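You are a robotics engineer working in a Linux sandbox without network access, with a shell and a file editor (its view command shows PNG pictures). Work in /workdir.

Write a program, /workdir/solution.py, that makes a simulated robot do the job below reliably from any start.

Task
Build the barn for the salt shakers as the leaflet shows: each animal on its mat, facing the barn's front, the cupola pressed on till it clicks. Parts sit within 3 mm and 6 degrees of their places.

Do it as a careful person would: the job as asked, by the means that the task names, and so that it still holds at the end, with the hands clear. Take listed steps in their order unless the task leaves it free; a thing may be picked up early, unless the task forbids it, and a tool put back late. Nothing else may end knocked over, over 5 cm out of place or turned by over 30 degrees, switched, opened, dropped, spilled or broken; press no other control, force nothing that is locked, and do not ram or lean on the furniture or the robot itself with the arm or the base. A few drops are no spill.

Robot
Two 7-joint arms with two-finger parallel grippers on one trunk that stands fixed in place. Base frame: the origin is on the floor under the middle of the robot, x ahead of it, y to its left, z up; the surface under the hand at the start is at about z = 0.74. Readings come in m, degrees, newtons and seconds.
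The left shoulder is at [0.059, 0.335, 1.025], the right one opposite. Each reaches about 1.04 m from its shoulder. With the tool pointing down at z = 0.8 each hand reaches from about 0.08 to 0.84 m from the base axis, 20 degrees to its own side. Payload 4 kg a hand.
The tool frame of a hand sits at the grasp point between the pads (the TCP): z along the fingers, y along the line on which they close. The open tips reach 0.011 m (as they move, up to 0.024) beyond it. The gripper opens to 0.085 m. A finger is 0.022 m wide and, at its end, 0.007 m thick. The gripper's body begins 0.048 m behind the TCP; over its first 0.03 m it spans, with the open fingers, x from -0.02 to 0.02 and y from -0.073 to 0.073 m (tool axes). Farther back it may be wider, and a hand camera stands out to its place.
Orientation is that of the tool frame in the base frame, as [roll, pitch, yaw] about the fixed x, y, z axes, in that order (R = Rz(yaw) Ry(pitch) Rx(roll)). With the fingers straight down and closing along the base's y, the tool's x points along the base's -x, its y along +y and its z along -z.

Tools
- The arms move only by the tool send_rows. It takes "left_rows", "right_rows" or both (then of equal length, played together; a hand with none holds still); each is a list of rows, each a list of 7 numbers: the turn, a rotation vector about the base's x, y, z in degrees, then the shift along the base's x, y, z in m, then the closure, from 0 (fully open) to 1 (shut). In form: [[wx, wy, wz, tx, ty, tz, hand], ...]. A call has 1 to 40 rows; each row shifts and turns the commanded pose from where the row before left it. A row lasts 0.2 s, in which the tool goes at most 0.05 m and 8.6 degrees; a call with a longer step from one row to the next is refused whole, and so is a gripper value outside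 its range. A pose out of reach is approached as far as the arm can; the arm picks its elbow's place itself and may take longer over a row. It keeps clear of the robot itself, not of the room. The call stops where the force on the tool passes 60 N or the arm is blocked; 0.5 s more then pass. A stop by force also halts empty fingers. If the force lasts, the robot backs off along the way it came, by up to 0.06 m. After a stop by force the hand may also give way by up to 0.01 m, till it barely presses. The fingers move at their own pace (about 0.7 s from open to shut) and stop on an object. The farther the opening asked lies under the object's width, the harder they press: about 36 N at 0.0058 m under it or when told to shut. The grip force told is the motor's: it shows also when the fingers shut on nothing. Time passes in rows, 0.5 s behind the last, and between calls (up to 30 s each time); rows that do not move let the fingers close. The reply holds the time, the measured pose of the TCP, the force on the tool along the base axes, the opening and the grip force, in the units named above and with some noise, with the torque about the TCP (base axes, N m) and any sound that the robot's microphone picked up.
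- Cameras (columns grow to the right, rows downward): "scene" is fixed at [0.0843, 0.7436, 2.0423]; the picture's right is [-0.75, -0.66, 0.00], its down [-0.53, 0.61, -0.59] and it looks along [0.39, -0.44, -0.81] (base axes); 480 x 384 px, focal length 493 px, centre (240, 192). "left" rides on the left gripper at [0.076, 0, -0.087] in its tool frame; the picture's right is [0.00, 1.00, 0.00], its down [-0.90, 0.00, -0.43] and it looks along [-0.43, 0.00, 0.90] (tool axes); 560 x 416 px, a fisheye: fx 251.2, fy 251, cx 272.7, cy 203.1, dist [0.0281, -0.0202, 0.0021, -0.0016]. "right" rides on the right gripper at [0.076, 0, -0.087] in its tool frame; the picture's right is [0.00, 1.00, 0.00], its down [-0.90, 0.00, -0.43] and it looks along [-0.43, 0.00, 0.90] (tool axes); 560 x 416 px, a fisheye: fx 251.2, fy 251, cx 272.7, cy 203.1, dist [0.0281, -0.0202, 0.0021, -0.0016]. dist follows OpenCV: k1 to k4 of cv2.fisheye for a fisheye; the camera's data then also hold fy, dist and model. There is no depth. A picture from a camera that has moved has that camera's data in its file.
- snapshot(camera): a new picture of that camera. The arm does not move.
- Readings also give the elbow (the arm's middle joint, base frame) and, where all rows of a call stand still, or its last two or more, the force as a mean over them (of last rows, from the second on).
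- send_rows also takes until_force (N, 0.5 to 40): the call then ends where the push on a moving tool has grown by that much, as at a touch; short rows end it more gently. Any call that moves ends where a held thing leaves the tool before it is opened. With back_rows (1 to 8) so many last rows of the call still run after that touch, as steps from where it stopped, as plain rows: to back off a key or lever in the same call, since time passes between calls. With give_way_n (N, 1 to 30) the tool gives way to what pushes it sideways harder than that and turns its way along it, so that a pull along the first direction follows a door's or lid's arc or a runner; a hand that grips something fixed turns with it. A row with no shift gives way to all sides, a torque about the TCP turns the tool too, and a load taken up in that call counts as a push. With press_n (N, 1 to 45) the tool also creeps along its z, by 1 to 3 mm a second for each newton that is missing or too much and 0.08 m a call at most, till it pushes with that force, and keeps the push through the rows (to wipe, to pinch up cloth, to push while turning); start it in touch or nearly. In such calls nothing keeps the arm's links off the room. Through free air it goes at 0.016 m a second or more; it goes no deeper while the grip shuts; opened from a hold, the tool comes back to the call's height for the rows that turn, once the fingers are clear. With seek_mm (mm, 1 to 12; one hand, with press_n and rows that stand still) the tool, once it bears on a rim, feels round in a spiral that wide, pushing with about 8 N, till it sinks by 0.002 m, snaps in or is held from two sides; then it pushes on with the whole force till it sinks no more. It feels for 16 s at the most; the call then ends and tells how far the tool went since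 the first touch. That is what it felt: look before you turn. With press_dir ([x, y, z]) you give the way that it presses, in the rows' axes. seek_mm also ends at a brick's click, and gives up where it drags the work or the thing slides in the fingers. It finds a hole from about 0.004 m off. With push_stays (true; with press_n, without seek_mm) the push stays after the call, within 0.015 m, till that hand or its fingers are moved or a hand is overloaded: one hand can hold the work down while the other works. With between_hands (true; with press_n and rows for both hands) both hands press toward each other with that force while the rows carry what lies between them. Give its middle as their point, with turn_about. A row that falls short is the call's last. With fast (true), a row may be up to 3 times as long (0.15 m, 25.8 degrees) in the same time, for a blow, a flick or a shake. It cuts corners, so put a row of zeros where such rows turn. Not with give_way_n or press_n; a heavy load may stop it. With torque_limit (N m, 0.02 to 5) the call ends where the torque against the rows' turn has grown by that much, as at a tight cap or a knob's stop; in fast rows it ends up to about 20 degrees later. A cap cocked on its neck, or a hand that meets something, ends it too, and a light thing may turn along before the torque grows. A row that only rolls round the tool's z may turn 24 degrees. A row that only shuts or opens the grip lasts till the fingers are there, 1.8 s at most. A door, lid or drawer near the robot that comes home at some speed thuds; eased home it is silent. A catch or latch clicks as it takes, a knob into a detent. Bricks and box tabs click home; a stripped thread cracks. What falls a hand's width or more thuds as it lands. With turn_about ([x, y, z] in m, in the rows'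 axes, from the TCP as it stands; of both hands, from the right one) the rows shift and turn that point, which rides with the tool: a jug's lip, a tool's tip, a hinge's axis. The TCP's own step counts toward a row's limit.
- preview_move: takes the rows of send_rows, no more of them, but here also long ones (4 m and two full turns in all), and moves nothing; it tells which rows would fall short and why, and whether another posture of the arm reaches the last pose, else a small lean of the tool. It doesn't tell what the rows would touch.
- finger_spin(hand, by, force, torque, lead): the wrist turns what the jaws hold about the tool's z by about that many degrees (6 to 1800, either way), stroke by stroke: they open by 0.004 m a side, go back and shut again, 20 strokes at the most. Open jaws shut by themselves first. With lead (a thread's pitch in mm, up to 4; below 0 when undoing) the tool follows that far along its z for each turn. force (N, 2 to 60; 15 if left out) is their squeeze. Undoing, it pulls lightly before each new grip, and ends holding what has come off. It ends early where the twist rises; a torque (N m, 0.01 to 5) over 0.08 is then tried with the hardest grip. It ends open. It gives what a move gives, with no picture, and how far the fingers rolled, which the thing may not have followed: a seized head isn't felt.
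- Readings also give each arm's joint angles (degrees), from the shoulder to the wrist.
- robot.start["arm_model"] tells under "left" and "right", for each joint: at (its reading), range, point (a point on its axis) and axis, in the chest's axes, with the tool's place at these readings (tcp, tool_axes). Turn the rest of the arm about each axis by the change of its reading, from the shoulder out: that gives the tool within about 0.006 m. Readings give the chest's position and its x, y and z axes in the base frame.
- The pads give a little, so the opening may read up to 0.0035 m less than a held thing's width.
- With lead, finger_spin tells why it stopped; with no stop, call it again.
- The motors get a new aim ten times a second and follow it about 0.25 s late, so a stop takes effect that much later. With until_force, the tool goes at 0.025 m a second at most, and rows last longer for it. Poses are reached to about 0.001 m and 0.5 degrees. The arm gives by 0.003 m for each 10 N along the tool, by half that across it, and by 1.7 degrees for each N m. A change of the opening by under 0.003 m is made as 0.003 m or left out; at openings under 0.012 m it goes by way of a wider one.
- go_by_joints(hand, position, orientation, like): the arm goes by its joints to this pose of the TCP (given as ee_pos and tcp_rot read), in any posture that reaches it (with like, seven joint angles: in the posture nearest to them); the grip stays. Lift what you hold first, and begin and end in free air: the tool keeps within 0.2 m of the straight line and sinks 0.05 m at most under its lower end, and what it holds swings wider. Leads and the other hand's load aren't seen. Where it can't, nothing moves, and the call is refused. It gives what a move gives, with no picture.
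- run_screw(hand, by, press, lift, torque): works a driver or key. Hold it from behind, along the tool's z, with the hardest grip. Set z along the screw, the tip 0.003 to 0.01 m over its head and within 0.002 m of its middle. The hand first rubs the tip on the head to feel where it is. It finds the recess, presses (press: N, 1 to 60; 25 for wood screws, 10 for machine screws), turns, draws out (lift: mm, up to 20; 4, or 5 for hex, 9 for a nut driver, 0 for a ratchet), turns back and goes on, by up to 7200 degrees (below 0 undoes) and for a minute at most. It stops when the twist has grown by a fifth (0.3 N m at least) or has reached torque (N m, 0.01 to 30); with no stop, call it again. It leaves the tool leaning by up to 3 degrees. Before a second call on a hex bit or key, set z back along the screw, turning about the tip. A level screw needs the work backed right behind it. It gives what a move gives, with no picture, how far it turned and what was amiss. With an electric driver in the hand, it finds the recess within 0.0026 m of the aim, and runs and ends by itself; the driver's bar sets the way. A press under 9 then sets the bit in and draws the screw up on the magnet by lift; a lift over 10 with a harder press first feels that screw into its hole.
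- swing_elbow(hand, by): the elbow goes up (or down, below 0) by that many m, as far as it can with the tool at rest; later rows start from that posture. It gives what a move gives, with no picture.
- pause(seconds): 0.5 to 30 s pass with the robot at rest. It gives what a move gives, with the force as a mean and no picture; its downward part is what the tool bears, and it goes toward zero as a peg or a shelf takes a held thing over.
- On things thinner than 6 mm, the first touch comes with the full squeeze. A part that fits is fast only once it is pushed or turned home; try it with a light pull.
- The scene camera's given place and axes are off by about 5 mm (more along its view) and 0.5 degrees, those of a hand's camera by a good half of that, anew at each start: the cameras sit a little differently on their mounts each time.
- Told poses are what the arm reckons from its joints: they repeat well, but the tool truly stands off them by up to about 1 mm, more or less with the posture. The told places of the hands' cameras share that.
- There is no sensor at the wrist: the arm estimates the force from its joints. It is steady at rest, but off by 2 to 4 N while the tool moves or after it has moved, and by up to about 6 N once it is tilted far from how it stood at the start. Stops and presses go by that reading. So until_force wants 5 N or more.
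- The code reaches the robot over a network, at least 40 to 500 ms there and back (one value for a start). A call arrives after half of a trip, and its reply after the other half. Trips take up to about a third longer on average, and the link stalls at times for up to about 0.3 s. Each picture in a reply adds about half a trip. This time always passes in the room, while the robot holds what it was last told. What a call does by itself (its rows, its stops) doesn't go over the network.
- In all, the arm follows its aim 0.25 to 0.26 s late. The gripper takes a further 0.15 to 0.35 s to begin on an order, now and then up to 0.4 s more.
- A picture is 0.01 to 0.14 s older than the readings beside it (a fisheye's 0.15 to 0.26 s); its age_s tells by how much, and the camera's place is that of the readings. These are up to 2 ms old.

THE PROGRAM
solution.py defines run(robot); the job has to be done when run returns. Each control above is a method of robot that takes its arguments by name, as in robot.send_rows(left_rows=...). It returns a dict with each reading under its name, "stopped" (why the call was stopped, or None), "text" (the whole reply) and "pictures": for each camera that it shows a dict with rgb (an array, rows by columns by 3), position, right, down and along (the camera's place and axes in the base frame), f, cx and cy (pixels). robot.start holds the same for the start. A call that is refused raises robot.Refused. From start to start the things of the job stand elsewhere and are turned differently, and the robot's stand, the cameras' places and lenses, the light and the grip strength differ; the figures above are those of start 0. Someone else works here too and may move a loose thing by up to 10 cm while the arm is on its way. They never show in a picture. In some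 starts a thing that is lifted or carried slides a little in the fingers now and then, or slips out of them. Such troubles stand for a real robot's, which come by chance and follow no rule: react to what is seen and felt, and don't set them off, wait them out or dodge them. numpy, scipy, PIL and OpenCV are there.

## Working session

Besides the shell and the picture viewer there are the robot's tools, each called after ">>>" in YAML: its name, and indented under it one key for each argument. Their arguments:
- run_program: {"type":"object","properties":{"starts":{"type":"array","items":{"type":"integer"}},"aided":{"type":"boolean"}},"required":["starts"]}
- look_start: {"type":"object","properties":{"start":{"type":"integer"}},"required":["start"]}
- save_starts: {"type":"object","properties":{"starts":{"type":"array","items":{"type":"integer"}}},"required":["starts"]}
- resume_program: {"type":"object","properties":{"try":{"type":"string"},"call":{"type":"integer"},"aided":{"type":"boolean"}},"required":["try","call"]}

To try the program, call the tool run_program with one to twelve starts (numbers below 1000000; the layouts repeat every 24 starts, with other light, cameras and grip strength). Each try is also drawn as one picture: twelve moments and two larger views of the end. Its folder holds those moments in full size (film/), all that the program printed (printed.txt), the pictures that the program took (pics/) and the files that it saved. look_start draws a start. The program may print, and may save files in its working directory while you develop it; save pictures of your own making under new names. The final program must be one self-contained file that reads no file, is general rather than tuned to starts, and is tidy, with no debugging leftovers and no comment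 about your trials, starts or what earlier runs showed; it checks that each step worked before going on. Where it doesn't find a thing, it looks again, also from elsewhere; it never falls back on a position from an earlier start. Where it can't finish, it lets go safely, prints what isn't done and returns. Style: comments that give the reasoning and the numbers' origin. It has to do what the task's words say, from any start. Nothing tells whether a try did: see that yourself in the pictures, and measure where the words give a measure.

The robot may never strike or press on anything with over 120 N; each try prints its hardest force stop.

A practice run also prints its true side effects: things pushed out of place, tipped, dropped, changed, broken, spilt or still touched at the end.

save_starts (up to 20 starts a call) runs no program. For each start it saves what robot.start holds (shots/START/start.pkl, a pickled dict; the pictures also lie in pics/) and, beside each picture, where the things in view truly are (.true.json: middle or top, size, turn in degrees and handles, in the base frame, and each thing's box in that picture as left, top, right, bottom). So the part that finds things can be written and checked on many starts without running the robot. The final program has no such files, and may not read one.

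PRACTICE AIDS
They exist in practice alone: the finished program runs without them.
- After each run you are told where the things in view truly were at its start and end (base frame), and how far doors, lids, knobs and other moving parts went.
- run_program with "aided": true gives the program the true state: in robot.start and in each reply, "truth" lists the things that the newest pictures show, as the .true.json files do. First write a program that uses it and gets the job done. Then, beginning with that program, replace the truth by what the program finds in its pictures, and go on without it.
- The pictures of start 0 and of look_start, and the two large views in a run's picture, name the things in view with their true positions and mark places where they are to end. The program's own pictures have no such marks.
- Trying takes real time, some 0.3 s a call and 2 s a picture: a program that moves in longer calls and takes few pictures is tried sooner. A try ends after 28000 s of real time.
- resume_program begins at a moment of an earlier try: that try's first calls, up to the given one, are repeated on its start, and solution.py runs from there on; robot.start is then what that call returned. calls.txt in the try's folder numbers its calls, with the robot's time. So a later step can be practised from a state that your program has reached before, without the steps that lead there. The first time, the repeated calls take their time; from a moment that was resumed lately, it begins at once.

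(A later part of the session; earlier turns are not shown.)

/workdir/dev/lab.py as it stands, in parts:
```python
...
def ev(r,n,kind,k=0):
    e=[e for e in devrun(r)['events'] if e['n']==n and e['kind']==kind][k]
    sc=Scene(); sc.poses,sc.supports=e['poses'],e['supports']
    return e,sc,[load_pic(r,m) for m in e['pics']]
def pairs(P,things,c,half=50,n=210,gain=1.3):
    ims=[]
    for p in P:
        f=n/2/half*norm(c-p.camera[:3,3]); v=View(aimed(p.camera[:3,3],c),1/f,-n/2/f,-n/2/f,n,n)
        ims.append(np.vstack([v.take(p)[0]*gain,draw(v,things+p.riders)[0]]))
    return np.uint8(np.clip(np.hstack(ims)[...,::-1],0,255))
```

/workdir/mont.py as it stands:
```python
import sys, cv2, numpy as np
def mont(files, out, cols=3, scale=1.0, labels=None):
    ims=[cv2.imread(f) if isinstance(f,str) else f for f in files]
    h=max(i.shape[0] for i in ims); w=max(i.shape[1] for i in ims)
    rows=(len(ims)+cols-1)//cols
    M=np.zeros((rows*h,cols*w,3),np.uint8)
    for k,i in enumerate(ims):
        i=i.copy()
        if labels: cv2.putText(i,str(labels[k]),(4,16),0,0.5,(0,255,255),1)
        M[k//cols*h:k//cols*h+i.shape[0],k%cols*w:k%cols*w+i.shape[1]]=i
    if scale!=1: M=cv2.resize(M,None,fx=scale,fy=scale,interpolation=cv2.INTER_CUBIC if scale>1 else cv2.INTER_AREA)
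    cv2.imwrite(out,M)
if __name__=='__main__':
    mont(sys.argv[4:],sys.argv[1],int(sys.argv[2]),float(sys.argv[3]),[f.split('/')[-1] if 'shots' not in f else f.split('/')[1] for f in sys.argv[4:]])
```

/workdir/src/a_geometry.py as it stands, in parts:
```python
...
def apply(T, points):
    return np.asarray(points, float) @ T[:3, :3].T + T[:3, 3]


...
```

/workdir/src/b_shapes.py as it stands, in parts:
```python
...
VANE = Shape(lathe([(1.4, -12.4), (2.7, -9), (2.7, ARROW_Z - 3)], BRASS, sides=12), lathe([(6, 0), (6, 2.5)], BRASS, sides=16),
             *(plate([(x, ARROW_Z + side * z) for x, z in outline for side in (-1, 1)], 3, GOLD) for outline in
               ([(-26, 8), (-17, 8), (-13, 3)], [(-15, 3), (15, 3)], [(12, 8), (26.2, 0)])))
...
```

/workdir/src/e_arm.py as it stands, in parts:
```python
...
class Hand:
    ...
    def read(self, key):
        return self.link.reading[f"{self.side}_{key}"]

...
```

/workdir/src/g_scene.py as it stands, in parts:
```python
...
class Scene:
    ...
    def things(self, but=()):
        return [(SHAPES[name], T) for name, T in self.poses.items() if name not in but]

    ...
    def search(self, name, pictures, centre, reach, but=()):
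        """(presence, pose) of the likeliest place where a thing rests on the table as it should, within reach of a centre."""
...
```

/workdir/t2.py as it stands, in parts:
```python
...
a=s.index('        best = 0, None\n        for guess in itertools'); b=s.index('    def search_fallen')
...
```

```bash
cd /workdir && awk '$1>=470 && $1<=535' runs/020_start50/log.txt | cut -c1-330
```

```text
 470 1201.2    . r 40  [575.9 -21.2 994.5] F [ 0.5 -2.9  0.4] w85.1 q [175 -57  91 106 102  86 -93] right hand out of reach, approached as far as the arm can: row 36 (row 36: joint 1 at its end (1 is at the shoulder); short by 0.004 m and 5.0 degrees)
 471 1202.0    . r 18  [576.5 -22.  995. ] F [ 1.2 -2.4  0.6] w85.1 q [175 -57  91 106 102  86 -93] right hand out of reach, approached as far as the arm can: row 1 (row 1: joint 1 at its end (1 is at the shoulder); short by 0.004 m and 6.0 degrees)
 472 1202.9    . r 26  [576.4 -22.2 996.2] F [-0.3 -3.9 -0.8] w85.1 q [175 -56  91 106 102  86 -91] right hand out of reach, approached as far as the arm can: row 1 (row 1: joint 1 at its end (1 is at the shoulder); short by 0.005 m and 6.0 degrees)
 473 1211.9    . r 38  [ 582.3 -140.2  958.1] F [-1.1 -2.8 -0.4] w85.1 q [ 129  -64  108  103   -5   31 -161] 
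 474 1211.9 refit base True p0.81 moved [-0.4  0.3  0.  -0.1] at [592.4 -40.5 760.  -90. ]
 474 1211.9 measure hen views [469, 474] p0.76 shift [ 0.8 -0.  -0.2  0.1 -0.2 -1.2] rel [ 0.8 -1.4 -0.3  0.4 -0.9 -0.4]
 474 1211.9 refit base True p0.82 moved [ 0.1 -0.3  0.  -0.2] at [592.1 -40.5 760.  -90.1]
 474 1211.9 measure owl views [469, 474] p0.76 shift [-0.8 -0.4  0.3 -0.2  0.5  1.2] rel [-1.9 -0.8 -0.4 -0.4  0.4  1. ]
 474 1211.9 plan roof ('1.6', 'right', None) cpu 0
 475 1221.8    . r 32  [ 801.5 -333.6  961. ] F [ 0.2 -2.   0.7] w52.1 q [159 -56 122  63  69  64 -56] 
 476 1223.2    . r 4  [ 800.3 -331.2  961.9] F [-0.3 -2.   0. ] w52.1 q [159 -55 122  64  70  64 -57] 
 477 1223.2 refit roof True p0.92 moved [-0.2  0.4  0.   0.3] at [ 842.2 -345.6  750.   -19. ]
 477 1223.2 GRIP roof right tip [  2.5   0.  130.7] w 32.0 lean 30 open 52 margin 5.4
 478 1225.0    . r 4  [ 800.3 -331.3  961.8] F [ 0.5 -3.2 -0.7] w52.1 q [159 -55 122  64  70  63 -56] 
 479 1228.8    . r 16 {'until_force': 7} [ 832.5 -342.6  901.7] F [-0.1 -3.   1.1] w52.1 q [161 -62 124  60  73  60 -56] 
 480 1230.8    . r 1  [ 832.5 -342.5  902.1] F [ 0.  -3.2  1.3] w32.0 q [161 -62 124  60  73  60 -56] 
 481 1232.5    . r 5 {'until_force': 20} [ 833.2 -343.1  917.5] F [-0.8 -2.  -1.2] w32.0 q [161 -61 123  58  72  61 -54] 
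 482 1240.0    . r 40  [ 684.  -171.2 1183.9] F [ 0.3 -2.2  0. ] w32.0 q [175 -50 102  22  53 106  22] right hand out of reach, approached as far as the arm can: row 34 (row 34: joint 1 at its end (1 is at the shoulder); short by 0.019 m and 6.0 degrees)
 483 1241.5    . r 4  [ 672.2 -156.8 1184.2] F [-0.3 -2.1 -0.6] w32.0 q [171 -49  98  30  50 103  21] 
 483 1241.5 !! fit_in the right hand stays 126 mm and 39 degrees off its aim
 483 1241.5 !!!!! RECOVER roof the right hand stays 126 mm and 39 degrees off its aim
 484 1243.2    . r pause  [ 672.2 -156.9 1184.3] F [-0.2 -2.1 -0.6] w32.0 q [171 -49  98  30  50 103  21] 
 485 1246.0    . r 11  [ 604.  -50. 1141.] F [-1.  -1.7 -1.6] w32.0 q [167 -56  85  48  44  94  42] 
 486 1250.9    . r 21 {'until_force': 7} [ 604.6  -50.2 1040.2] F [-0.9 -2.1 -1.3] w32.0 q [161 -62  86  65  47  81  39] 
 487 1255.1    . l 16  [539.6 158.2 973.4] F [-1.6 -3.2 -2. ] w85.1 q [-24  24 -28 116 -62  32  42] 
 489 1255.1 refit base True p0.86 moved [ 0.3 -0.1  0.   0.4] at [592.  -40.9 760.  -89.7]
 489 1255.1 measure roof views [489, 488] p0.85 shift [ 0.5  0.1 -0.8  0.   0.1 -0. ] rel [ -1.1   7.8  25.4  -0.4  -0.1 179.9]
 490 1258.7    . r 6  [ 597.7  -50.9 1040.7] F [ 0.4 -0.5 -3.1] w32.0 q [160 -62  86  67  47  80  38] 
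 491 1261.8    . r 12 {'until_force': 8} [ 597.4  -51.3 1014.1] F [-0.8 -1.5  0.1] w32.0 q [159 -64  87  71  48  77  38] 
 491 1261.8 lower True above -0.8
 492 1261.8 refit base True p0.85 moved [-0.2 -0.9  0.   0.2] at [591.1 -40.7 760.  -89.5]
 493 1263.5    . r 1  [ 597.4  -51.4 1014.1] F [-0.2 -1.3  0.2] w52.5 q [159 -64  87  71  48  77  38] 
 494 1266.5    . r 12  [ 597.2  -86.9 1074.6] F [-1.   0.4 -1.3] w52.5 q [157 -60  84  64  44  85  41] 
 496 1266.5 refit base True p0.87 moved [ 0.1  0.8  0.  -0.3] at [591.9 -40.8 760.  -89.8]
 496 1266.5 measure roof views [496, 495] p0.90 shift [-0.5  1.  -0.4  0.3 -0.  -0.5] rel [  0.    0.   -1.2  -0.1   0.3 179.8]
 496 1266.5 ===== cupola
 496 1266.5 plan cupola ('0.2', 'right', None) cpu 0
 497 1272.2    . l 16  [ 370.9  489.7 1110.5] F [ 0.  -1.7  0.6] w85.1 q [-35   5  -8  89   1  86  57] 
 498 1276.3    . r 17  [ 443.7 -455.6  838. ] F [0.6 0.1 0.1] w52.5 q [108 -76  87 106  62  83  67] 
 499 1276.3 refit cupola True p0.92 moved [0.4 0.2 0.  0.1] at [ 440.2 -436.7  740.   -80.3]
 499 1276.3 GRIP cupola right tip [-4.1  0.   7.5] w 32.0 lean 15 open 52 margin 8.0
 500 1278.1    . r 4  [ 444.6 -456.3  837.9] F [ 0.  -0.3 -0.3] w52.5 q [108 -76  87 105  62  83  67] 
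 501 1281.7    . r 15 {'until_force': 7} [ 441.6 -437.8  771.2] F [ 0.2 -1.   0.2] w52.5 q [110 -81  93 110  69  77  63] 
 502 1283.5    . r 1  [ 441.7 -437.8  771.3] F [ 0.1 -1.   0.2] w31.7 q [110 -81  93 110  69  77  63] 
 503 1285.2    . r 5 {'until_force': 20} [ 441.5 -438.1  787.1] F [-0.7 -0.5 -2. ] w31.7 q [110 -80  92 109  67  78  63] 
 504 1294.9    . r 38  [ 598.7  -44.5 1087.9] F [-1.1 -1.8 -0.7] w31.7 q [176 -57  88  48  56 101  38] 
 505 1295.8    . r 4  [ 598.7  -44.5 1088. ] F [-1.1 -1.9 -0.7] w31.7 q [176 -57  88  48  56 101  38] right hand out of reach, approached as far as the arm can: row 1 (row 1: joint 1 at its end (1 is at the shoulder); short by 0.005 m and 1.0 degrees)
 506 1297.2    . r 4  [ 597.9  -43.5 1086.7] F [-0.9 -1.4  0.3] w31.7 q [175 -55  93  48  51  98  40] 
 507 1299.3    . r 7 {'until_force': 7} [ 597.5  -43.8 1059.5] F [-1.  -0.5  0.6] w31.7 q [173 -57  93  54  51  94  38] 
 508 1303.7    . l 17  [ 602.1  117.6 1042.4] F [-1.4 -1.6 -3.8] w85.1 q [-15  34 -24  81 -37  62  28] 
 510 1303.7 refit base True p0.80 moved [0.4 0.3 0.  0.3] at [592.2 -41.2 760.  -89.5]
 510 1303.7 measure cupola views [510, 509] p0.84 shift [-0.1  1.4  0.5 -0.3  0.4 -1.3] rel [ 1.1  1.2 26.6  0.2  0.9 -1.6]
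 511 1307.0    . r 6  [ 596.8  -44.1 1059. ] F [-0.5 -0.3  0.2] w31.7 q [173 -57  93  54  51  95  40] 
 512 1308.5    . r 4  [ 595.8  -42.5 1058.8] F [-0.3 -0.9  0.1] w31.7 q [174 -57  94  52  51  96  40] 
 513 1311.6    . r 12 {'until_force': 8} [ 596.   -42.7 1034.5] F [ 0.3 -0.2  5.5] w31.7 q [173 -58  94  57  52  92  38] 
 513 1311.6 lower True above 1.7
 514 1311.6 refit base True p0.81 moved [ 0.5 -0.3  0.   0.2] at [591.8 -41.7 760.  -89.3]
 515 1313.7    . r 1  [ 596.1  -42.9 1034.6] F [-0.7 -0.5  0.7] w52.5 q [173 -58  94  57  52  92  38] 
 516 1316.8    . r 12  [ 595.8  -60.2 1099.7] F [-0.5 -0.3 -0.7] w52.5 q [175 -54  93  46  51 102  43] 
 518 1316.8 refit base True p0.81 moved [-0.4 -0.   0.  -0.4] at [591.8 -41.3 760.  -89.7]
 518 1316.8 measure cupola views [518, 517] p0.87 shift [-0.7  0.2 -0.4  0.4  1.3 -1.5] rel [-0.5  0.2  1.3  0.5  1.3 -1.3]
 518 1316.8 ===== click_on
 519 1322.2    . l 17  [ 370.5  490.  1110.7] F [-1.  -1.4 -0.2] w85.1 q [-36   5  -9  89   1  85  57] 
 520 1323.7    . r 7  [ 596.6  -59.7 1099.1] F [-1.  -0.4  0.1] w0.0 q [175 -55  90  46  54 103  41] right hand out of reach, approached as far as the arm can: row 1 (row 1: joint 1 at its end (1 is at the shoulder); short by 0.007 m and 5.0 degrees)
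 520 1323.7 !! click_on the right hand stays 23 mm and 18 degrees off its aim
 520 1323.7 !!!!! RECOVER cupola's click the right hand stays 23 mm and 18 degrees off its aim
 521 1325.4    . r pause  [ 596.5  -59.7 1099.2] F [-1.  -0.4  0.2] w0.0 q [175 -55  90  46  54 103  41] 
 522 1329.6    . r 18  [ 369.7 -489.5 1110.7] F [-2.3 -1.  -1.1] w85.1 q [ 94 -42  68  91  40 104   9] 
 522 1329.6 ===== click_on
 523 1333.8    . r 19  [ 593.4  -47.3 1085.8] F [-1.4 -1.1  0. ] w0.0 q [175 -53  94  54  55  96 -83] right hand out of reach, approached as far as the arm can: row 15 (row 15: joint 1 at its end (1 is at the shoulder); short by 0.009 m and 1.0 degrees)
 524 1334.6    . r 4  [ 593.3  -46.8 1085.1] F [-0.6 -1.7  0. ] w0.0 q [176 -53  93  54  56  97 -84] right hand out of reach, approached as far as the arm can: row 1 (row 1: joint 1 at its end (1 is at the shoulder); short by 0.007 m and 1.0 degrees)
 525 1335.5    . r 4  [ 594.2  -46.3 1085.3] F [-0.4 -1.3 -0.2] w0.0 q [176 -53  93  54  56  97 -84] right hand out of reach, approached as far as the arm can: row 1 (row 1: joint 1 at its end (1 is at the shoulder); short by 0.007 m and 1.0 degrees)
 525 1335.5 !! click_on the right hand stays 7 mm and 1 degrees off its aim
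 525 1335.5 !!!!! RECOVER cupola's click the right hand stays 7 mm and 1 degrees off its aim
 526 1337.2    . r pause  [ 594.1  -46.3 1085.2] F [-0.5 -1.4 -0.2] w0.0 q [176 -53  93  54  56  97 -84] 
 527 1341.5    . r 18  [ 369.8 -490.4 1110.2] F [-0.2 -0.8  0.4] w85.1 q [ 95 -43  67  91  40 105   8] 
 527 1341.5 ===== click_on
 528 1346.8    . r 19  [ 595.5  -41.9 1084.8] F [ 0.3 -2.3 -0.5] w0.0 q [175 -55  89  55  60  97 -86] 
 529 1347.7    . r 4  [ 595.5  -41.8 1084.8] F [ 0.4 -2.3 -0.5] w0.0 q [175 -55  89  55  60  97 -86] right hand out of reach, approached as far as the arm can: row 1 (row 1: joint 1 at its end (1 is at the shoulder); short by 0.005 m and 2.0 degrees)
 530 1349.2    . r 4  [ 595.5  -41.8 1084.8] F [-0.8 -1.1  0.8] w0.0 q [175 -53  93  55  56  95 -85] 
 530 1349.2 !! click_on the right hand stays 2 mm and 1 degrees off its aim
 530 1349.2 !!!!! RECOVER cupola's click the right hand stays 2 mm and 1 degrees off its aim
 531 1350.9    . r pause  [ 595.5  -41.8 1084.7] F [-0.8 -1.1  0.8] w0.0 q [175 -53  93  55  56  95 -85] 
 532 1355.1    . r 18  [ 370.5 -490.1 1110.2] F [-0.1 -0.5 -0.4] w85.1 q [ 95 -43  67  91  41 105   7] 
 532 1355.1 ===== click_on
 533 1359.3    . r 19  [ 593.4  -47.6 1085.1] F [ 0.  -1.3  0.7] w0.0 q [175 -52  94  55  55  96 -83] right hand out of reach, approached as far as the arm can: row 15 (row 15: joint 1 at its end (1 is at the shoulder); short by 0.009 m and 1.0 degrees)
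 534 1360.1    . r 4  [ 593.5  -47.7 1084.8] F [-0.1 -1.1 -0.5] w0.0 q [175 -53  92  55  57  97 -84] right hand out of reach, approached as far as the arm can: row 1 (row 1: joint 1 at its end (1 is at the shoulder); short by 0.008 m and 1.0 degrees)
 535 1361.0    . r 4  [ 593.7  -46.7 1085.4] F [ 0.4 -1.2 -0.1] w0.0 q [175 -52  94  54  55  96 -84] right hand out of reach, approached as far as the arm can: row 1 (row 1: joint 1 at its end (1 is at the shoulder); short by 0.008 m and 1.0 degrees)
 535 1361.0 !! click_on the right hand stays 7 mm and 0 degrees off its aim
 535 1361.0 !!!!! RECOVER cupola's click the right hand stays 7 mm and 0 degrees off its aim
```

```bash
cd /workdir && awk '$1>=370 && $1<=470' runs/020_start50/log.txt | grep -E "   \. r|=====|RECOV" | cut -c1-230 | sed -e 's/F \[[^]]*\]//' | head -70; cat > dev/posture.py <<'E'
"python dev/posture.py RUN... : extremes of the joints, and rows that fell short"
import sys,re,glob,numpy as np
for r in sys.argv[1:]:
  for d in sorted(glob.glob(f'/workdir/runs/{r}*')):
    Q={'l':[],'r':[]}; short=[]
    for l in open(d+'/log.txt'):
        m=re.search(r'^ *(\d+).*   \. ([lr]) .* q \[([^]]*)\](.*)',l)
        if m:
            Q[m[2]].append([int(x) for x in m[3].split()])
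            if 'out of reach' in m[4]: short.append(m[1]+m[2])
    print(d.split('/')[-1],*(f'{h} j1 {np.min(Q[h],0)[0]}..{np.max(Q[h],0)[0]} j2 {np.min(Q[h],0)[1]} j3 {np.min(Q[h],0)[2]}..{np.max(Q[h],0)[2]};' for h in 'lr'),*short[:8])
E
python dev/posture.py 020 019
```

```text
 370  927.7    . r 16  [ 424.8 -254.9  875.7]  w36.0 q [ 28  23  22 115 -12  44  96] 
 371  929.3    . r 4  [ 423.4 -256.4  873.5]  w36.0 q [ 29  23  23 116 -12  43  96] 
 373  931.7    . r 7  [ 424.5 -257.6  873.7]  w36.0 q [ 27  23  21 116 -11  43 101] 
 374  935.4    . r 15 {'until_force': 7} [ 424.4 -257.7  803.4]  w36.0 q [ 23  31  16 120 -16  31 105] 
 375  936.6    . r 1  [ 424.4 -257.6  803.6]  w15.8 q [ 23  31  16 120 -16  31 105] 
 376  938.3    . r 5 {'until_force': 20} [ 425.1 -257.4  819.8]  w15.8 q [ 24  29  17 119 -14  34 104] 
 377  939.9    . r 35  [ 424.6 -257.2  898. ]  w0.0 q [ 28  20  21 114  -9  47  99] stopped in row 6 (right hand): the held thing left the tool; the commanded pose is now the measured one
 378  941.6    . r pause  [ 424.8 -257.2  897.7]  w0.0 q [ 28  20  21 114  -9  48  99] 
 378  941.6 !!!!! RECOVER hen the hen has slipped out of the fingers
 379  943.2    . r pause  [ 424.8 -257.2  897.7]  w0.0 q [ 28  20  21 114  -9  48  99] 
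 380  946.5    . r 13  [ 368.9 -490.5 1110.2]  w85.1 q [11  5 43 91 -3 86 62] 
 381  949.8    . r 12  [ 397.2 -296.7  931.8]  w85.1 q [ 18   9  34 127 -35  46  88] 
 383  953.4    . r 11  [ 341.9 -101.5  865.7]  w85.1 q [ 90  39  58 111 -18  54   4] 
 385  957.7    . r 17  [ 369.4 -490.1 1109.9]  w85.1 q [ 85 -26  83  91  25  92  28] 
 387  962.9 ===== hen
 389  984.6    . r 21  [ 365.1 -209.3  833.7]  w62.4 q [175 -63  98 127  73  95  16] 
 391  986.4    . r 4  [ 364.5 -209.9  833.5]  w62.4 q [175 -64  97 128  73  96  16] 
 392  990.0    . r 15 {'until_force': 7} [ 379.1 -237.5  772.1]  w62.4 q [173 -71 105 131  85  94  14] 
 393  992.0    . r 1  [ 379.1 -237.4  772.5]  w42.2 q [173 -71 105 131  85  94  14] 
 394  993.7    . r 5 {'until_force': 20} [ 379.5 -237.6  787.7]  w42.2 q [172 -69 103 130  82  94  15] 
 395  998.1    . r 19  [ 545.6 -390.2  859.9]  w42.2 q [131 -89  80  63  53 107  96] 
 396  999.6    . r 4  [ 546.9 -390.   858.7]  w42.2 q [131 -89  80  63  54 107  96] 
 403 1014.6    . r 1  [ 546.7 -389.9  858.3]  w49.2 q [131 -89  80  63  54 107  96] 
 404 1017.4    . r 11  [ 569.  -428.9  912.2]  w49.2 q [134 -81  88  48  46 113 106] 
 405 1022.3    . r 21  [ 370.4 -490.4 1111.3]  w85.1 q [ 86 -29  80  91  29  94  24] 
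 408 1039.9    . r 20  [ 456.6 -106.2  952.2]  w85.1 q [140 -22 117 129 -20  11 -52] 
 418 1054.9 ===== owl
 420 1067.8    . r 24  [ 472.3 -194.4  878.9]  w55.1 q [142 -45 110 112  41  47  29] 
 421 1069.2    . r 4  [ 473.3 -195.1  877.1]  w55.1 q [142 -45 111 112  41  47  29] 
 423 1071.0    . r 4  [ 473.6 -194.3  877. ]  w55.1 q [142 -46 110 111  41  48  31] 
 424 1074.7    . r 15 {'until_force': 7} [ 476.4 -176.1  809.8]  w55.1 q [150 -50 120 114  49  38  24] 
 425 1076.4    . r 1  [ 476.4 -176.2  810. ]  w34.3 q [150 -50 120 114  49  38  24] 
 426 1078.1    . r 5 {'until_force': 20} [ 476.8 -176.5  825.7]  w34.3 q [149 -49 118 113  48  40  26] 
 427 1085.8    . r 35  [ 591.   -79.9 1075.6]  w34.3 q [176 -41 111  66  50  86 -54] 
 428 1091.5    . r 25 {'until_force': 7} [590.4 -80.1 957.9]  w34.3 q [173 -47 114  82  56  71 -64] 
 433 1103.7    . r 4  [591.5 -80.6 959. ]  w34.3 q [173 -47 114  82  56  71 -64] 
 434 1106.8    . r 12 {'until_force': 8} [590.8 -80.2 932.2]  w34.3 q [173 -48 116  85  58  68 -66] 
 436 1108.5    . r 1  [590.8 -80.2 932.5]  w55.1 q [173 -48 116  85  58  68 -66] 
 437 1111.4    . r 11  [ 572.   -80.5 1000.3]  w55.1 q [172 -43 112  81  52  74 -62] 
 439 1111.4 ===== rail
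 440 1118.1    . r 18  [ 369.6 -489.1 1110.9]  w85.1 q [ 94 -43  68  91  40 104   8] 
 450 1148.7    . r 17  [ 385.2 -123.8  984.5]  w85.1 q [131 -46  67 129  62  54   9] 
 462 1175.4    . r 40  [ 465.1 -155.3  876.8]  w85.1 q [ 130  -49  114  135  -47   -5 -149] 
 463 1177.7    . r 8  [ 473.4 -159.2  866.4]  w85.1 q [ 127  -58  109  134  -68  -11 -154] 
 464 1179.1    . r 4  [ 472.1 -160.5  865.3]  w85.1 q [ 126  -59  108  134  -67  -13 -155] 
 466 1179.1 ===== roof
 468 1191.7    . r 21  [ 581.7 -139.8  957.2]  w85.1 q [ 135  -53  125  103  -36   37 -134] 
 470 1201.2    . r 40  [575.9 -21.2 994.5]  w85.1 q [175 -57  91 106 102  86 -93] right hand out of reach, approached as far as the arm can: row 36 (row 36: joint 1 at its end (1 is at the shoulder); short by 0.0
020_start44 l j1 -87..48 j2 4 j3 -108..42; r j1 -32..80 j2 4 j3 -52..67;
020_start45 l j1 -69..93 j2 4 j3 -50..66; r j1 -74..98 j2 2 j3 -67..66;
020_start46 l j1 -47..86 j2 4 j3 -58..52; r j1 -32..82 j2 -3 j3 -50..64;
020_start47 l j1 -72..84 j2 -4 j3 -68..46; r j1 -32..92 j2 4 j3 -58..63;
020_start48 l j1 -32..90 j2 4 j3 -42..90; r j1 -23..75 j2 4 j3 -38..75;
020_start50 l j1 -50..52 j2 4 j3 -58..18; r j1 -30..176 j2 -89 j3 -64..125; 470r 471r 472r 482r 505r 520r 523r 524r
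020_start51 l j1 -78..86 j2 -36 j3 -77..52; r j1 -87..42 j2 -32 j3 -113..11;
020_start53 l j1 -175..56 j2 -61 j3 -149..22; r j1 -29..86 j2 -10 j3 -62..67;
020_start54 l j1 -46..87 j2 4 j3 -49..49; r j1 -32..95 j2 4 j3 -63..66;
020_start58 l j1 -36..67 j2 1 j3 -38..37; r j1 -46..68 j2 4 j3 -64..41;
020_start60 l j1 -30..176 j2 -77 j3 -68..101; r j1 -31..64 j2 4 j3 -45..59; 497l 498l 499l 500l 511l 512l 513l 514l
020_start65 l j1 -68..98 j2 4 j3 -55..65; r j1 -38..77 j2 4 j3 -76..69;
019_start10 l j1 -29..73 j2 4 j3 -40..92; r j1 -32..42 j2 4 j3 -73..18;
019_start15 l j1 -29..97 j2 4 j3 -44..61; r j1 -42..80 j2 -9 j3 -72..74;
019_start33 l j1 -42..65 j2 4 j3 -44..41; r j1 -46..87 j2 1 j3 -65..44;
019_start4 l j1 -50..83 j2 4 j3 -49..56; r j1 -28..106 j2 4 j3 -57..117;
```

```bash
cd /workdir && awk '$1>=468' runs/020_start45/log.txt | sed -e 's/ q \[[^]]*\]//' | cut -c1-200 | head -150
```

```text
 468 1143.1    . r 10  [ 559.9  -23.4 1088.2] F [ 1.1 -1.6 -1.5] w0.0 
 468 1143.1 ===== vane
 468 1143.1 plan vane ('2.3', 'left', array([ 418.8, -267.4,  827.5])) cpu 2
 469 1149.1    . r 19  [ 369.4 -489.9 1110.3] F [ 0.5 -2.   3.3] w85.2 
 470 1153.5    . l 19  [321.7  27.7 843.6] F [-3.   3.4 -0.1] w32.4 
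 471 1153.5 refit vane True p0.68 moved [-0.8 -0.1 -0.7 -0. ] at [313.9  30.5 746.2  72.9]
 471 1153.5 GRIP vane left tip [ 0.  -5.6 -4.2] w 12.0 lean 8 open 32 margin 7.5
 472 1155.1    . l 4  [321.1  27.1 843.8] F [-2.8  3.5  0.1] w32.4 
 473 1158.6    . l 15 {'until_force': 7} [310.7  30.3 773.7] F [-2.2  0.7  1.3] w32.4 
 474 1158.6 refit vane True p0.81 moved [-0.3 -0.  -0.1  0. ] at [313.7  30.3 746.2  72.7]
 475 1160.2    . l 4  [310.8  30.2 773.8] F [-2.3  0.7  1.3] w32.4 
 476 1162.3    . l 8 {'until_force': 7} [310.9  30.  764.6] F [-3.2  1.2  1.9] w32.4 stopped in row 8 (left hand): the force on the tool changed by as much as was asked; the commanded pose now lies on
 477 1163.1    . l 1  [310.8  30.1 765.7] F [-3.3  0.9  0.9] w32.4 
 478 1164.5    . l 1  [310.8  30.1 765.7] F [-3.3  0.8  0.9] w12.4 
 479 1166.0    . l 5 {'until_force': 20} [311.3  29.8 781.7] F [-1.8  1.3  0. ] w12.4 
 480 1172.2    . l 28  [ 417.5 -250.4  856.5] F [-2.9  1.3  3.2] w12.4 
 481 1173.6    . l 4  [ 418.6 -250.2  857.4] F [-1.9 -0.2  2. ] w12.4 
 482 1175.3    . l 6 {'until_force': 7} [ 418.9 -250.5  837. ] F [-1.2  0.   3.6] w12.4 
 483 1183.2    . r 36  [ 395.3 -342.7  899.2] F [-0.6 -2.9  2.5] w22.3 
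 485 1183.2 measure vane views [484, 485] p0.72 shift [  0.7 -15.8  -7.1   4.6   1.9   0.3] rel 
 485 1183.2 GRIP vane right tip [-20.6   0.   14.8] w 3.0 lean 50 open 13 margin 1.9
 486 1185.8    . r 7  [ 401.3 -354.9  878. ] F [-0.4 -2.4  2.8] w12.4 
 487 1189.4    . r 15 {'until_force': 7} [ 398.7 -303.5  833. ] F [-0.5 -7.   2.1] w12.7 
 488 1190.5    . r 1  [ 398.1 -302.4  832.8] F [-2.5 -5.9  1.6] w0.0 
 489 1191.7    . r 1  [ 398.5 -301.5  832.1] F [-2.3 -3.3  0.5] w12.7 
 490 1193.9    . r 8  [ 394.8 -342.9  899.4] F [-0.1 -3.2  0.1] w12.7 
 490 1193.9 !! grip the vane let the fingers close to 0 mm, not to 3
 490 1193.9 !! fit_in the vane let the fingers close to 0 mm, not to 3
 490 1193.9 !!!!! RECOVER vane the vane let the fingers close to 0 mm, not to 3
 491 1195.5    . r pause  [ 394.8 -342.9  898.9] F [-0.1 -3.4  0. ] w12.7 
 492 1203.3    . r 36  [ 368.7 -490.1 1110.5] F [-0.1 -0.3  1.6] w85.2 
 493 1204.8    . l 5  [ 416.9 -241.7  851.3] F [-2.5 -1.7  1.7] w12.4 
 494 1212.6    . r 36  [ 394.9 -343.3  898.9] F [-0.4 -2.9  3.2] w12.7 
 496 1212.6 measure vane views [495, 496] p0.58 shift [-0.7 -6.9 -8.5 -1.8 -7.1 -3.7] rel 
 496 1212.6 !! recover the vane sits so in the fingers that the other hand cannot take it
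 496 1212.6 !!!!! RECOVER vane the vane sits so in the fingers that the other hand cannot take it
 497 1214.9    . r pause  [ 395.  -343.3  898.9] F [-0.4 -2.9  3.2] w12.7 
 498 1222.6    . r 36  [ 369.  -489.7 1110.5] F [ 1.  -0.6  1.8] w85.2 
 499 1223.7    . l 6  [ 413.8 -243.9  861.9] F [-2.7 -0.6  2.4] w0.0 heard: thud | stopped in row 3 (left hand): the held thing left the tool; the commanded pose is now the measured one
 500 1225.3    . r pause  [ 369.  -489.7 1110.4] F [ 1.2 -0.4  2. ] w85.2 
 500 1225.3 !! recover the vane has slipped out of the fingers
 500 1225.3 !!!!! RECOVER vane the vane has slipped out of the fingers
 501 1226.9    . r pause  [ 369.  -489.7 1110.4] F [ 1.3 -0.5  1.9] w85.2 
 502 1232.7    . l 26  [ 369.4  490.4 1110.6] F [-2.3 -0.1 -0.9] w85.2 
 503 1235.8    . r 12  [ 383.8 -291.   938.6] F [ 1.1 -2.8  2.9] w85.2 
 505 1239.6    . r 15  [ 333.9 -418.2  866.5] F [-0.1 -1.6  1.6] w85.2 
 507 1243.0    . r 14  [ 369.7 -490.1 1110.6] F [ 1.9 -1.8  1.2] w85.2 
 508 1248.3    . l 23  [ 329.7 -126.8  869.1] F [-1.1 -0.4 -1.2] w85.2 
 509 1248.3 search vane ([],) p0.73 (array([ 439.3, -206.9,  746.2,   30.3]), array([ 0. ,  1. , -0.2])) cpu 1
 509 1248.3 shows right end wall True p0.89
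 509 1248.3 shows right gate True p0.81
 509 1248.3 shows loft True p0.64
 509 1248.3 shows roof True p0.64
 509 1248.3 ===== vane
 509 1248.3 plan vane ('2.3', 'right', array([ 358.9, -278.7,  827.5])) cpu 1
 510 1256.5    . l 23  [ 369.7  491.2 1110.8] F [-2.9  0.7 -0.7] w85.2 
 511 1260.5    . r 17  [ 441.7 -214.8  844.2] F [ 0.1 -2.4 -0.9] w31.9 
 512 1261.9    . r 4  [ 444.2 -213.8  843.6] F [-0.6 -1.3  0.4] w31.9 
 513 1261.9 refit vane True p0.74 moved [-0.5 -0.1 -0.4  0.3] at [ 438.7 -206.8  746.2   28.6]
 513 1261.9 GRIP vane right tip [ 0.  -5.6 -4.2] w 12.0 lean 8 open 32 margin 7.5
 514 1263.7    . r 5  [ 443.5 -214.3  843.2] F [0.7 0.8 1.3] w31.9 
 515 1267.2    . r 15 {'until_force': 7} [ 439.1 -205.6  772.6] F [ 2.1 -2.2  3.8] w31.9 
 516 1267.2 refit vane True p0.75 moved [ 0.1  0.   0.1 -0. ] at [ 438.8 -206.9  746.2   28.9]
 517 1268.8    . r 4  [ 439.2 -205.5  772.9] F [ 2.2 -2.3  3.8] w31.9 
 518 1270.9    . r 8 {'until_force': 7} [ 439.9 -205.3  764.6] F [ 3.7 -0.2  3.4] w31.9 stopped in row 8 (right hand): the force on the tool changed by as much as was asked; the commanded pose now lie
 519 1271.7    . r 1  [ 439.8 -205.4  765.7] F [ 3.3 -0.6  2.1] w31.9 
 520 1272.8    . r 1  [ 439.9 -205.4  765.8] F [ 3.3 -0.7  2.1] w12.4 
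 521 1274.4    . r 5 {'until_force': 20} [ 439.8 -205.3  781.8] F [ 1.2 -1.7  1.7] w12.4 
 522 1283.0    . r 40  [ 358.4 -295.4  856.5] F [ 1.3 -1.8  0. ] w12.4 
 523 1284.6    . r 5 {'until_force': 7} [ 358.6 -295.3  837.7] F [ 0.3 -3.2  1.9] w12.4 
 524 1290.0    . l 24  [ 371.6 -196.7  906.5] F [-1.9 -1.5  2.4] w22.8 
 526 1290.0 measure vane views [525, 526] p0.34 shift [ 1.1 -0.   0.8  0.4 -1.4 -0.5] rel 
 526 1290.0 measure vane views [525, 526] p0.40 shift [ 1.3  0.7 -3.4 46.4 -0.8  0.2] rel 
 526 1290.0 GRIP vane left tip [-17.4   0.   14.8] w 3.0 lean 46 open 23 margin 7.9
 527 1292.5    . l 4  [ 373.4 -196.5  906.8] F [-2.4 -0.6  2.2] w22.8 
 528 1296.3    . l 16 {'until_force': 7} [ 371.7 -247.6  858.8] F [-2.5  1.2  2.6] w22.8 
 529 1297.7    . l 1  [ 371.7 -247.6  858.8] F [-2.5  1.2  2.5] w2.9 
 530 1299.0    . r 1  [ 358.7 -295.3  837.8] F [-0.7 -3.5  0.7] w25.6 
 531 1301.8    . r 11  [ 358.4 -346.   887. ] F [-0.9 -4.6  1.5] w25.6 
 532 1307.0    . r 23  [ 370.3 -489.6 1109.1] F [-1.1 -1.6  1.8] w84.8 
 533 1310.0    . l 40  [ 371.7 -247.7 1039.7] F [-2.4 -1.1  0.9] w0.0 heard: thud | stopped in row 13 (left hand): the held thing left the tool; the commanded pose is now the measured one
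 534 1311.6    . r pause  [ 370.3 -489.6 1109.1] F [-1.  -1.6  1.8] w84.8 
 534 1311.6 !! fit_in the vane has slipped out of the fingers
 534 1311.6 !!!!! RECOVER vane the vane has slipped out of the fingers
 535 1313.2    . r pause  [ 370.3 -489.6 1109.1] F [-1.2 -1.6  1.8] w84.8 
 536 1318.8    . l 25  [ 369.3  489.9 1110.8] F [-2.1 -0.5 -1.4] w85.2 
 537 1322.1    . r 13  [ 319.3 -392.1  891.9] F [-0.4 -3.5  0.8] w84.8 
 539 1331.3    . r 40  [ 325.9 -147.8  914. ] F [ 0.7 -0.8  3.1] w84.8 
 540 1332.2    . r 2  [ 326.1 -147.9  914.2] F [ 0.7 -0.9  3.1] w84.8 
 542 1337.9    . r 25  [ 370.3 -490.8 1110.5] F [ 0.2 -2.4  1.6] w84.8 
 543 1343.7    . l 25  [ 233.4 -199.5  900.8] F [-0.3  0.6  0.2] w85.2 
 544 1343.7 search vane ([],) p0.32 (array([ 449.3, -173.6,  746.2,  -15.6]), array([ 0. ,  1. , -0.2])) cpu 1
 544 1343.7 search vane ((), []) p0.00 (array([ 358.4, -278.8,  985.1, -170.6]), array([-0.2,  0.7,  0.7])) cpu 0
 544 1343.7 search vane ((1,), []) p0.47 (array([ 446.9, -173.3,  764.2, -108.7]), array([ 0.1, -0.1, -1. ])) cpu 6
 544 1343.7 search vane ((2, 3), []) p0.55 (array([ 449.8, -176.3,  744.3,  -84.7]), array([0.7, 0.3, 0.6])) cpu 14
 544 1343.7 shows back wall True p0.79
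 544 1343.7 shows right end wall True p0.88
 544 1343.7 shows right gate True p0.78
 544 1343.7 shows rabbit True p0.57
 544 1343.7 shows loft True p0.65
 544 1343.7 shows gable True p1.00
 544 1343.7 shows rail True p0.59
 544 1343.7 shows roof True p0.74
 544 1343.7 ===== vane
 544 1343.7 plan vane ('1.2', 'right', None) cpu 0
 545 1370.5    . l 25  [ 369.4  489.9 1111.4] F [-2.  -0.4 -0.2] w85.2 
 546 1374.7    . r 18  [ 406.8 -142.1  844.5] F [-0.6 -2.1  1.2] w23.2 
 547 1374.7 refit vane False p0.28 moved [ 0.  0. -0. -0.] at [ 449.8 -176.3  744.3  -84.7]
 547 1374.7 !! take the vane is not where it was
 547 1374.7 !! fit_in the vane is not where it was
 547 1374.7 !!!!! RECOVER vane the vane is not where it was
 548 1376.5    . r pause  [ 406.9 -142.1  844.5] F [-0.6 -2.1  1.2] w23.2 
 549 1380.9    . r 19  [ 368.9 -489.6 1110.2] F [ 1.3 -1.8  1.5] w85.2 
 550 1384.7    . r 15  [ 359.2 -167.7  942.2] F [-1.2 -2.2  1.6] w85.2 
 552 1387.6    . r 10  [ 404.7 -324.7  842. ] F [-1.  -3.6  0.6] w85.2 
 554 1391.3    . r 15  [ 369.2 -489.  1110.7] F [ 1.4 -0.4  1. ] w85.2 
 555 1396.1    . l 20  [364.7 -22.4 867.9] F [-1.3  0.2  0.9] w85.2 
 556 1396.1 shows back wall True p0.95
 556 1396.1 shows right end wall True p0.89
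 556 1396.1 shows right gate True p0.83
 556 1396.1 shows rabbit True p0.57
 556 1396.1 shows loft True p0.67
 556 1396.1 shows gable True p1.00
 556 1396.1 shows rail True p0.72
 556 1396.1 shows roof True p0.70
 556 1396.1 search vane ([],) p0.76 (array([ 448.7, -174.6,  746.2,  165.2]), array([ 0. ,  1. , -0.2])) cpu 1
 556 1396.1 shows back wall True p0.95
 556 1396.1 shows right end wall True p0.89
 556 1396.1 shows right divider True p0.51
 556 1396.1 shows right gate True p0.83
 556 1396.1 shows rabbit True p0.57
 556 1396.1 shows loft True p0.67
 556 1396.1 shows gable True p1.00
 556 1396.1 shows rail True p0.72
 556 1396.1 shows roof True p0.70
 556 1396.1 ===== vane
 556 1396.1 plan vane ('3.4', 'left', array([ 418.8, -267. ,  897.5])) cpu 1
 557 1408.5    . l 33  [ 448.8 -176.5  892.3] F [-1.2 -1.4  1.3] w31.6 
 558 1408.5 refit vane True p0.75 moved [-1.   0.   0.1  0.6] at [ 449.7 -174.7  746.2  161.6]
 558 1408.5 GRIP vane left tip [ 0.  -6.3 -1.9] w 12.0 lean 0 open 32 margin 5.8
 559 1411.2    . l 10  [ 449.3 -176.7  842.7] F [-2.2  1.7  0.8] w31.6 
 560 1414.8    . l 15 {'until_force': 7} [ 449.7 -176.3  772.4] F [-2.3 -0.6 -0.1] w31.6 
 561 1414.8 refit vane True p0.72 moved [ 0.6 -0.1 -0.3  0.1] at [ 449.  -174.8  746.2  161.2]
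 562 1416.4    . l 4  [ 449.  -176.8  772.5] F [-2.1 -0.2 -0.3] w31.6 
 563 1418.7    . l 8 {'until_force': 7} [ 448.5 -176.7  763.5] F [-3.2 -0.2  0.6] w31.6 stopped in row 8 (left hand): the force on the tool changed by as much as was asked; the commanded pose now lies
 564 1419.5    . l 1  [ 448.8 -176.6  764.4] F [-3.  -0.4 -0.9] w31.6 
 565 1420.6    . l 1  [ 448.8 -176.7  764.5] F [-3.  -0.4 -0.9] w11.5 
 566 1422.2    . l 5 {'until_force': 20} [ 449.  -176.9  780.8] F [-3.5  1.1 -1.7] w11.5 
 567 1430.8    . l 40  [ 426.2 -234.2 1005.9] F [-1.8  0.   1.5] w11.5 
 568 1433.4    . l 10  [ 418.7 -251.3 1005.5] F [-0.9  0.   1.9] w11.5 
```

```bash
cd /workdir && grep -n "VANE\|ARROW_Z" src/b_shapes.py; sed -n '/^def gripper/,/^WRIST/p' src/b_shapes.py; sed -n '/^ARROW_Z/,+12p' src/b_shapes.py
```

```text
144:ARROW_Z, BRASS = 20.6, (145, 115, 58)
145:VANE = Shape(lathe([(1.4, -12.4), (2.7, -9), (2.7, ARROW_Z - 3)], BRASS, sides=12), lathe([(6, 0), (6, 2.5)], BRASS, sides=16),
146:             *(plate([(x, ARROW_Z + side * z) for x, z in outline for side in (-1, 1)], 3, GOLD) for outline in
163:          "cupola": CUPOLA, "vane": VANE, "leaflet": leaflet(300), **ANIMALS,
def gripper(width):
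    swing = np.array([(width - OPEN) / 2, tip_rise(width)])
    turn = math.atan2(37, 44) - math.atan2(*(swing + (37, 44)))
    root, crank = np.array([13.2, -77.5]), np.array([30.6, -83.5])
    inner, outer = swing + (50.2, -33.5), swing + (68.2, -40)
    knee = crank + spin((0, 0, math.degrees(turn)))[:2, :2] @ (31.5, -4.1)
    ring = np.array([(math.cos(a), math.sin(a)) for a in np.arange(16) * math.pi / 8])

    def link(a, b, radius):
        return np.r_[a + radius * ring, b + radius * ring]

    # Each piece: its half thickness along x and its (y, z) outline.
    pieces = [(7.1, swing + [(48, -35), (56, -35), (56, 4.6), (48, 4.6)]),
              (9.2, swing + [(50, -29.3), (68, -35.8), (68, -41.9), (46, -41.9)]),
              (12.15, link(inner, 0.6 * inner + 0.4 * root, 5.75)),
              (17.3, link(0.63 * inner + 0.37 * root, root, 5.95)),
              (12, link(outer, knee, 5.95)), (11, link(knee, crank, 6.5)),
              (8, [(0, -49.4), (8.2, -47.2), (15.95, -47.2), (15.95, -60), (0, -60)]),
              (10.9, [(0, -51.3), (15.95, -51.3), (20.15, -53.45), (26, -60), (0, -60)]),
              (7.7, [(0, -58), (20, -58), (32, -66), (44.6, -85), (0, -90)])]
    pad = np.add(mirrored([(10.9, -26.1), (10.9, 8.05), (7.9, 11.1)]), (0, swing[1]))
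    pads = [plate(pad, side * (swing[0] + np.array([42.65, 49.25])), BLACK) for side in (-1, 1)]
    rest = [Hull([(x, side * y, z) for x in (-half, half) for y, z in outline], BLACK)
            for half, outline in pieces for side in (-1, 1)]
    return Shape(*pads, *rest, shaded=False)


# What lies behind the gripper: the wrist, the gripper's housing, and the camera on its bracket.
SHELL = (205, 205, 205)
WRIST = Shape(lathe([(46, -355), (46, -140)], SHELL, sides=12), lathe([(38, -142), (38, -84)], BLACK, sides=12),
ARROW_Z, BRASS = 20.6, (145, 115, 58)
VANE = Shape(lathe([(1.4, -12.4), (2.7, -9), (2.7, ARROW_Z - 3)], BRASS, sides=12), lathe([(6, 0), (6, 2.5)], BRASS, sides=16),
             *(plate([(x, ARROW_Z + side * z) for x, z in outline for side in (-1, 1)], 3, GOLD) for outline in
               ([(-26, 8), (-17, 8), (-13, 3)], [(-15, 3), (15, 3)], [(12, 8), (26.2, 0)])))


def leaflet(high):
    """The leaflet up to a height, with its sheet in the plane y = 0 and its pictures as blots."""
    blots = [(-163, 215, 35, 11), (-79, 228, 28, 12), (-82, 202, 35, 11), (0, 210, 34, 18), (81, 216, 32, 19), (163, 214, 40, 28),
             (-162, 126, 32, 19), (-81, 127, 34, 25), (0, 124, 28, 27), (81, 118, 38, 25), (163, 126, 32, 28),
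             (-161, 38, 25, 29), (-81, 48, 7, 9), (-80, 12, 34, 10), (0, 10, 22, 10), (81, 38, 32, 30), (163, 43, 41, 18)]
    stand = Hull([(x, y, z) for x in (-170, 170) for y, z in ((3, 0), (3, high), (0.43 * high, 0.25 * high))], TABLE_GREY)
    return Shape(box(424, (0, 3), (0, high), (235, 228, 215)), stand,
```

```bash
cd /workdir && awk '$1>=568' runs/020_start45/log.txt | sed -e 's/ q \[[^]]*\]//' | grep -v "shows" | cut -c1-170 | head -70; cat > t.py <<'E'
exec(open('dev/lab.py').read())
rows=[]
for n in (485,496,526):
    e,sc,P=ev('020_start45',n,'measure',-1); T=e['T']
    rows.append(pairs(P,[(VANE,T)]+sc.things(),apply(T,(0,0,8)),half=50,n=300))
cv2.imwrite('v/a.png',np.hstack(rows))
E
python t.py
```

```text
 568 1433.4    . l 10  [ 418.7 -251.3 1005.5] F [-0.9  0.   1.9] w11.5 
 569 1438.1    . l 21 {'until_force': 7} [ 418.8 -251.7  907.7] F [-1.1 -0.7  3.2] w11.5 
 570 1446.1    . r 37  [ 395.7 -346.8  962.1] F [ 0.4 -2.6  1. ] w22.8 
 572 1446.1 measure vane views [571, 572] p0.54 shift [-0.3 -1.2  1.1 -4.   1.7 -0.4] rel 
 572 1446.1 measure vane views [571, 572] p0.52 shift [-0.3 -3.2 -2.5 34.1  1.2  0.7] rel 
 572 1446.1 GRIP vane right tip [-20.6   0.   14.8] w 3.0 lean 46 open 23 margin 6.2
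 573 1449.4    . r 6  [ 398.3 -344.6  967.8] F [-0.7 -4.2  1.8] w22.8 
 574 1450.7    . r 4  [ 396.5 -343.6  969.1] F [ 0.4 -4.1  0.9] w22.8 
 575 1454.5    . r 16 {'until_force': 7} [ 395.4 -292.1  921.2] F [ 0.3 -4.8  1.4] w22.8 
 576 1455.7    . r 1  [ 395.4 -292.3  921.1] F [ 0.5 -4.5  1.4] w2.9 
 577 1457.1    . l 1  [ 418.8 -251.6  907.9] F [-1.6 -1.4  1.7] w31.9 
 578 1459.8    . l 11  [ 419.1 -198.3  953.2] F [-1.5 -1.1  1.3] w31.9 
 579 1465.2    . l 24  [ 370.8  489.3 1111.6] F [-2.3 -0.9 -0.5] w85.2 
 580 1466.6    . l 4  [ 370.4  490.2 1109.6] F [-1.8 -0.9  0.5] w85.2 
 581 1471.3    . r 40  [ 416.6 -254.4 1122. ] F [-1.4 -3.1  1.8] w0.0 heard: thud | stopped in row 22 (right hand): the held thing left the tool; the commanded pose is no
 582 1472.9    . r pause  [ 416.7 -254.5 1121.8] F [-1.2 -3.4  1.5] w0.0 
 582 1472.9 !! fit_in the vane has slipped out of the fingers
 582 1472.9 !!!!! RECOVER vane the vane has slipped out of the fingers
 583 1474.5    . r pause  [ 416.7 -254.5 1121.8] F [-1.2 -3.4  1.5] w0.0 
 584 1483.1    . r 40  [ 370.8 -488.6 1125.1] F [-1.1 -2.6  3.4] w85.2 
 585 1484.5    . r 4  [ 371.2 -489.2 1109.9] F [ 1.5 -1.6  1.3] w85.2 
 586 1487.6    . r 12  [ 362.6 -263.3  949.1] F [ 1.5 -2.3  2. ] w85.2 
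 589 1491.0    . r 12  [ 370.7 -489.4 1110.1] F [ 1.2 -1.5  0.4] w85.2 
 590 1496.1    . l 22  [ 344.9 -100.3  868.3] F [-1.5  2.  -0.2] w85.2 
 591 1496.1 search vane ([],) p0.32 (array([ 469.9, -131.1,  746.2, -108.4]), array([ 0. ,  1. , -0.2])) cpu 1
 591 1496.1 search vane ((), []) p0.00 (array([ 429.6, -242.1, 1101.5,    6.5]), array([0.4, 0.6, 0.6])) cpu 0
 591 1496.1 search vane ((1,), []) p0.58 (array([ 455.3, -116.3,  763.9,   81.2]), array([0.8, 0.5, 0.1])) cpu 6
 591 1496.1 search vane ((2, 3), []) p0.70 (array([ 458.7, -118. ,  765.6, -100.3]), array([-0.3, -0.8, -0.5])) cpu 13
 591 1496.1 search right divider ((), []) p0.32 (array([ 555.5,  -66.7,  760. , -179.7]), array([ 0. , -0.2,  1. ])) cpu 1
 591 1496.1 search right divider ((1,), []) p0.04 (array([ 531.3, -100.3,  805.9,   75.2]), array([-0.1, -0.1, -1. ])) cpu 6
 591 1496.1 search right divider ((2, 3), []) p0.04 (array([ 521.7, -124.2,  781.4,  -80. ]), array([ 0.7, -0.2,  0.7])) cpu 13
 591 1496.1 ===== vane
 591 1496.1 plan vane None cpu 1
 591 1496.1 plan vane None cpu 0
 591 1496.1 plan vane None cpu 0
 591 1496.1 plan vane None cpu 0
 591 1496.1 !! fit_in the vane has no grasp that takes it to its place
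 591 1496.1 !!!!! RECOVER vane the vane has no grasp that takes it to its place
 592 1527.7    . r pause  [ 370.8 -489.3 1110.1] F [ 2.1 -1.1  1.4] w85.2 
 593 1532.7    . l 22  [ 370.2  490.5 1109.9] F [-2.4  0.9 -0.4] w85.2 
 594 1536.7    . r 15  [ 340.8 -193.   898.2] F [ 0.8 -2.7  1.8] w85.2 
 596 1540.4    . r 14  [ 489.5 -277.2  841.8] F [-0.8 -2.8  2.5] w85.2 
 597 1541.7    . r 4  [ 491.2 -275.2  841.6] F [-2.1 -3.6  2.3] w85.2 
 599 1546.0    . r 18  [ 371.2 -489.2 1110.5] F [ 0.4 -1.4  1.2] w85.2 
 600 1550.5    . l 19  [383.8  30.9 867.8] F [-2.1  0.5 -0.4] w85.2 
 601 1550.5 search vane ([],) p0.49 (array([ 459.8, -106. ,  746.2,   75.1]), array([ 0. ,  1. , -0.2])) cpu 1
 601 1550.5 search vane ((), []) p0.53 (array([ 457.6, -115.3,  760. , -101.6]), array([-0.4, -0.9, -0.3])) cpu 0
 601 1550.5 search vane ((1,), []) p0.76 (array([ 459.8, -105.2,  745.9,   76.7]), array([0.4, 0.9, 0.4])) cpu 6
 601 1550.5 ===== vane
 601 1550.5 plan vane None cpu 1
 601 1550.5 plan vane ('3.9', 'left', None) cpu 0
 602 1571.3    . l 38  [ 421.4 -128.3  830.7] F [-3.   0.6 -1.8] w72.5 
 603 1572.7    . l 4  [ 420.5 -128.9  829.4] F [-2.9  0.7 -1.1] w72.5 
 604 1572.7 refit vane True p0.76 moved [-0.6 -0.   0.7 -0.2] at [ 460.3 -106.   745.9   76.1]
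 604 1572.7 GRIP vane left tip [ 0.  -2.4 21. ] w 52.2 lean 38 open 72 margin 2.3
 605 1574.2    . l 4  [ 420.4 -128.9  829.8] F [-2.6  0.3 -0.9] w72.5 
 606 1577.8    . l 15 {'until_force': 7} [ 462.7 -118.1  774.7] F [-2.6 -0.3 -0.6] w72.5 
 607 1577.8 refit vane True p0.72 moved [-0.3  0.4 -0.5  0.1] at [ 459.6 -106.2  745.9   76.4]
 608 1579.4    . l 4  [ 462.1 -118.5  774.7] F [-1.7  0.2 -1.4] w72.5 
 609 1581.3    . l 8 {'until_force': 7} [ 465.8 -118.7  771.7] F [-1.6  0.1  1.1] w72.5 stopped in row 7 (left hand): the force on the tool changed by as much as was aske
 610 1582.0    . l 1  [ 465.5 -118.2  772. ] F [-1.3 -1.   1.4] w72.5 
 611 1584.0    . l 7  [ 421.3 -129.5  829.5] F [-1.5  2.1 -1.6] w72.5 
 611 1584.0 !! grip the fingers did not get down beside the vane
 611 1584.0 !! take the fingers did not get down beside the vane
 611 1584.0 !! fit_in the fingers did not get down beside the vane
 611 1584.0 !!!!! RECOVER vane the fingers did not get down beside the vane
 612 1585.6    . r pause  [ 370.9 -489.3 1110.5] F [ 3.2 -1.7  0.8] w85.2 
 613 1592.2    . l 30  [ 369.3  489.2 1109.6] F [-3.9  0.7 -1.4] w85.2 
 613 1592.2 ===== vane
 613 1592.2 plan vane ('7.1', 'left', array([ 359.4, -329. ,  828.7])) cpu 1
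```

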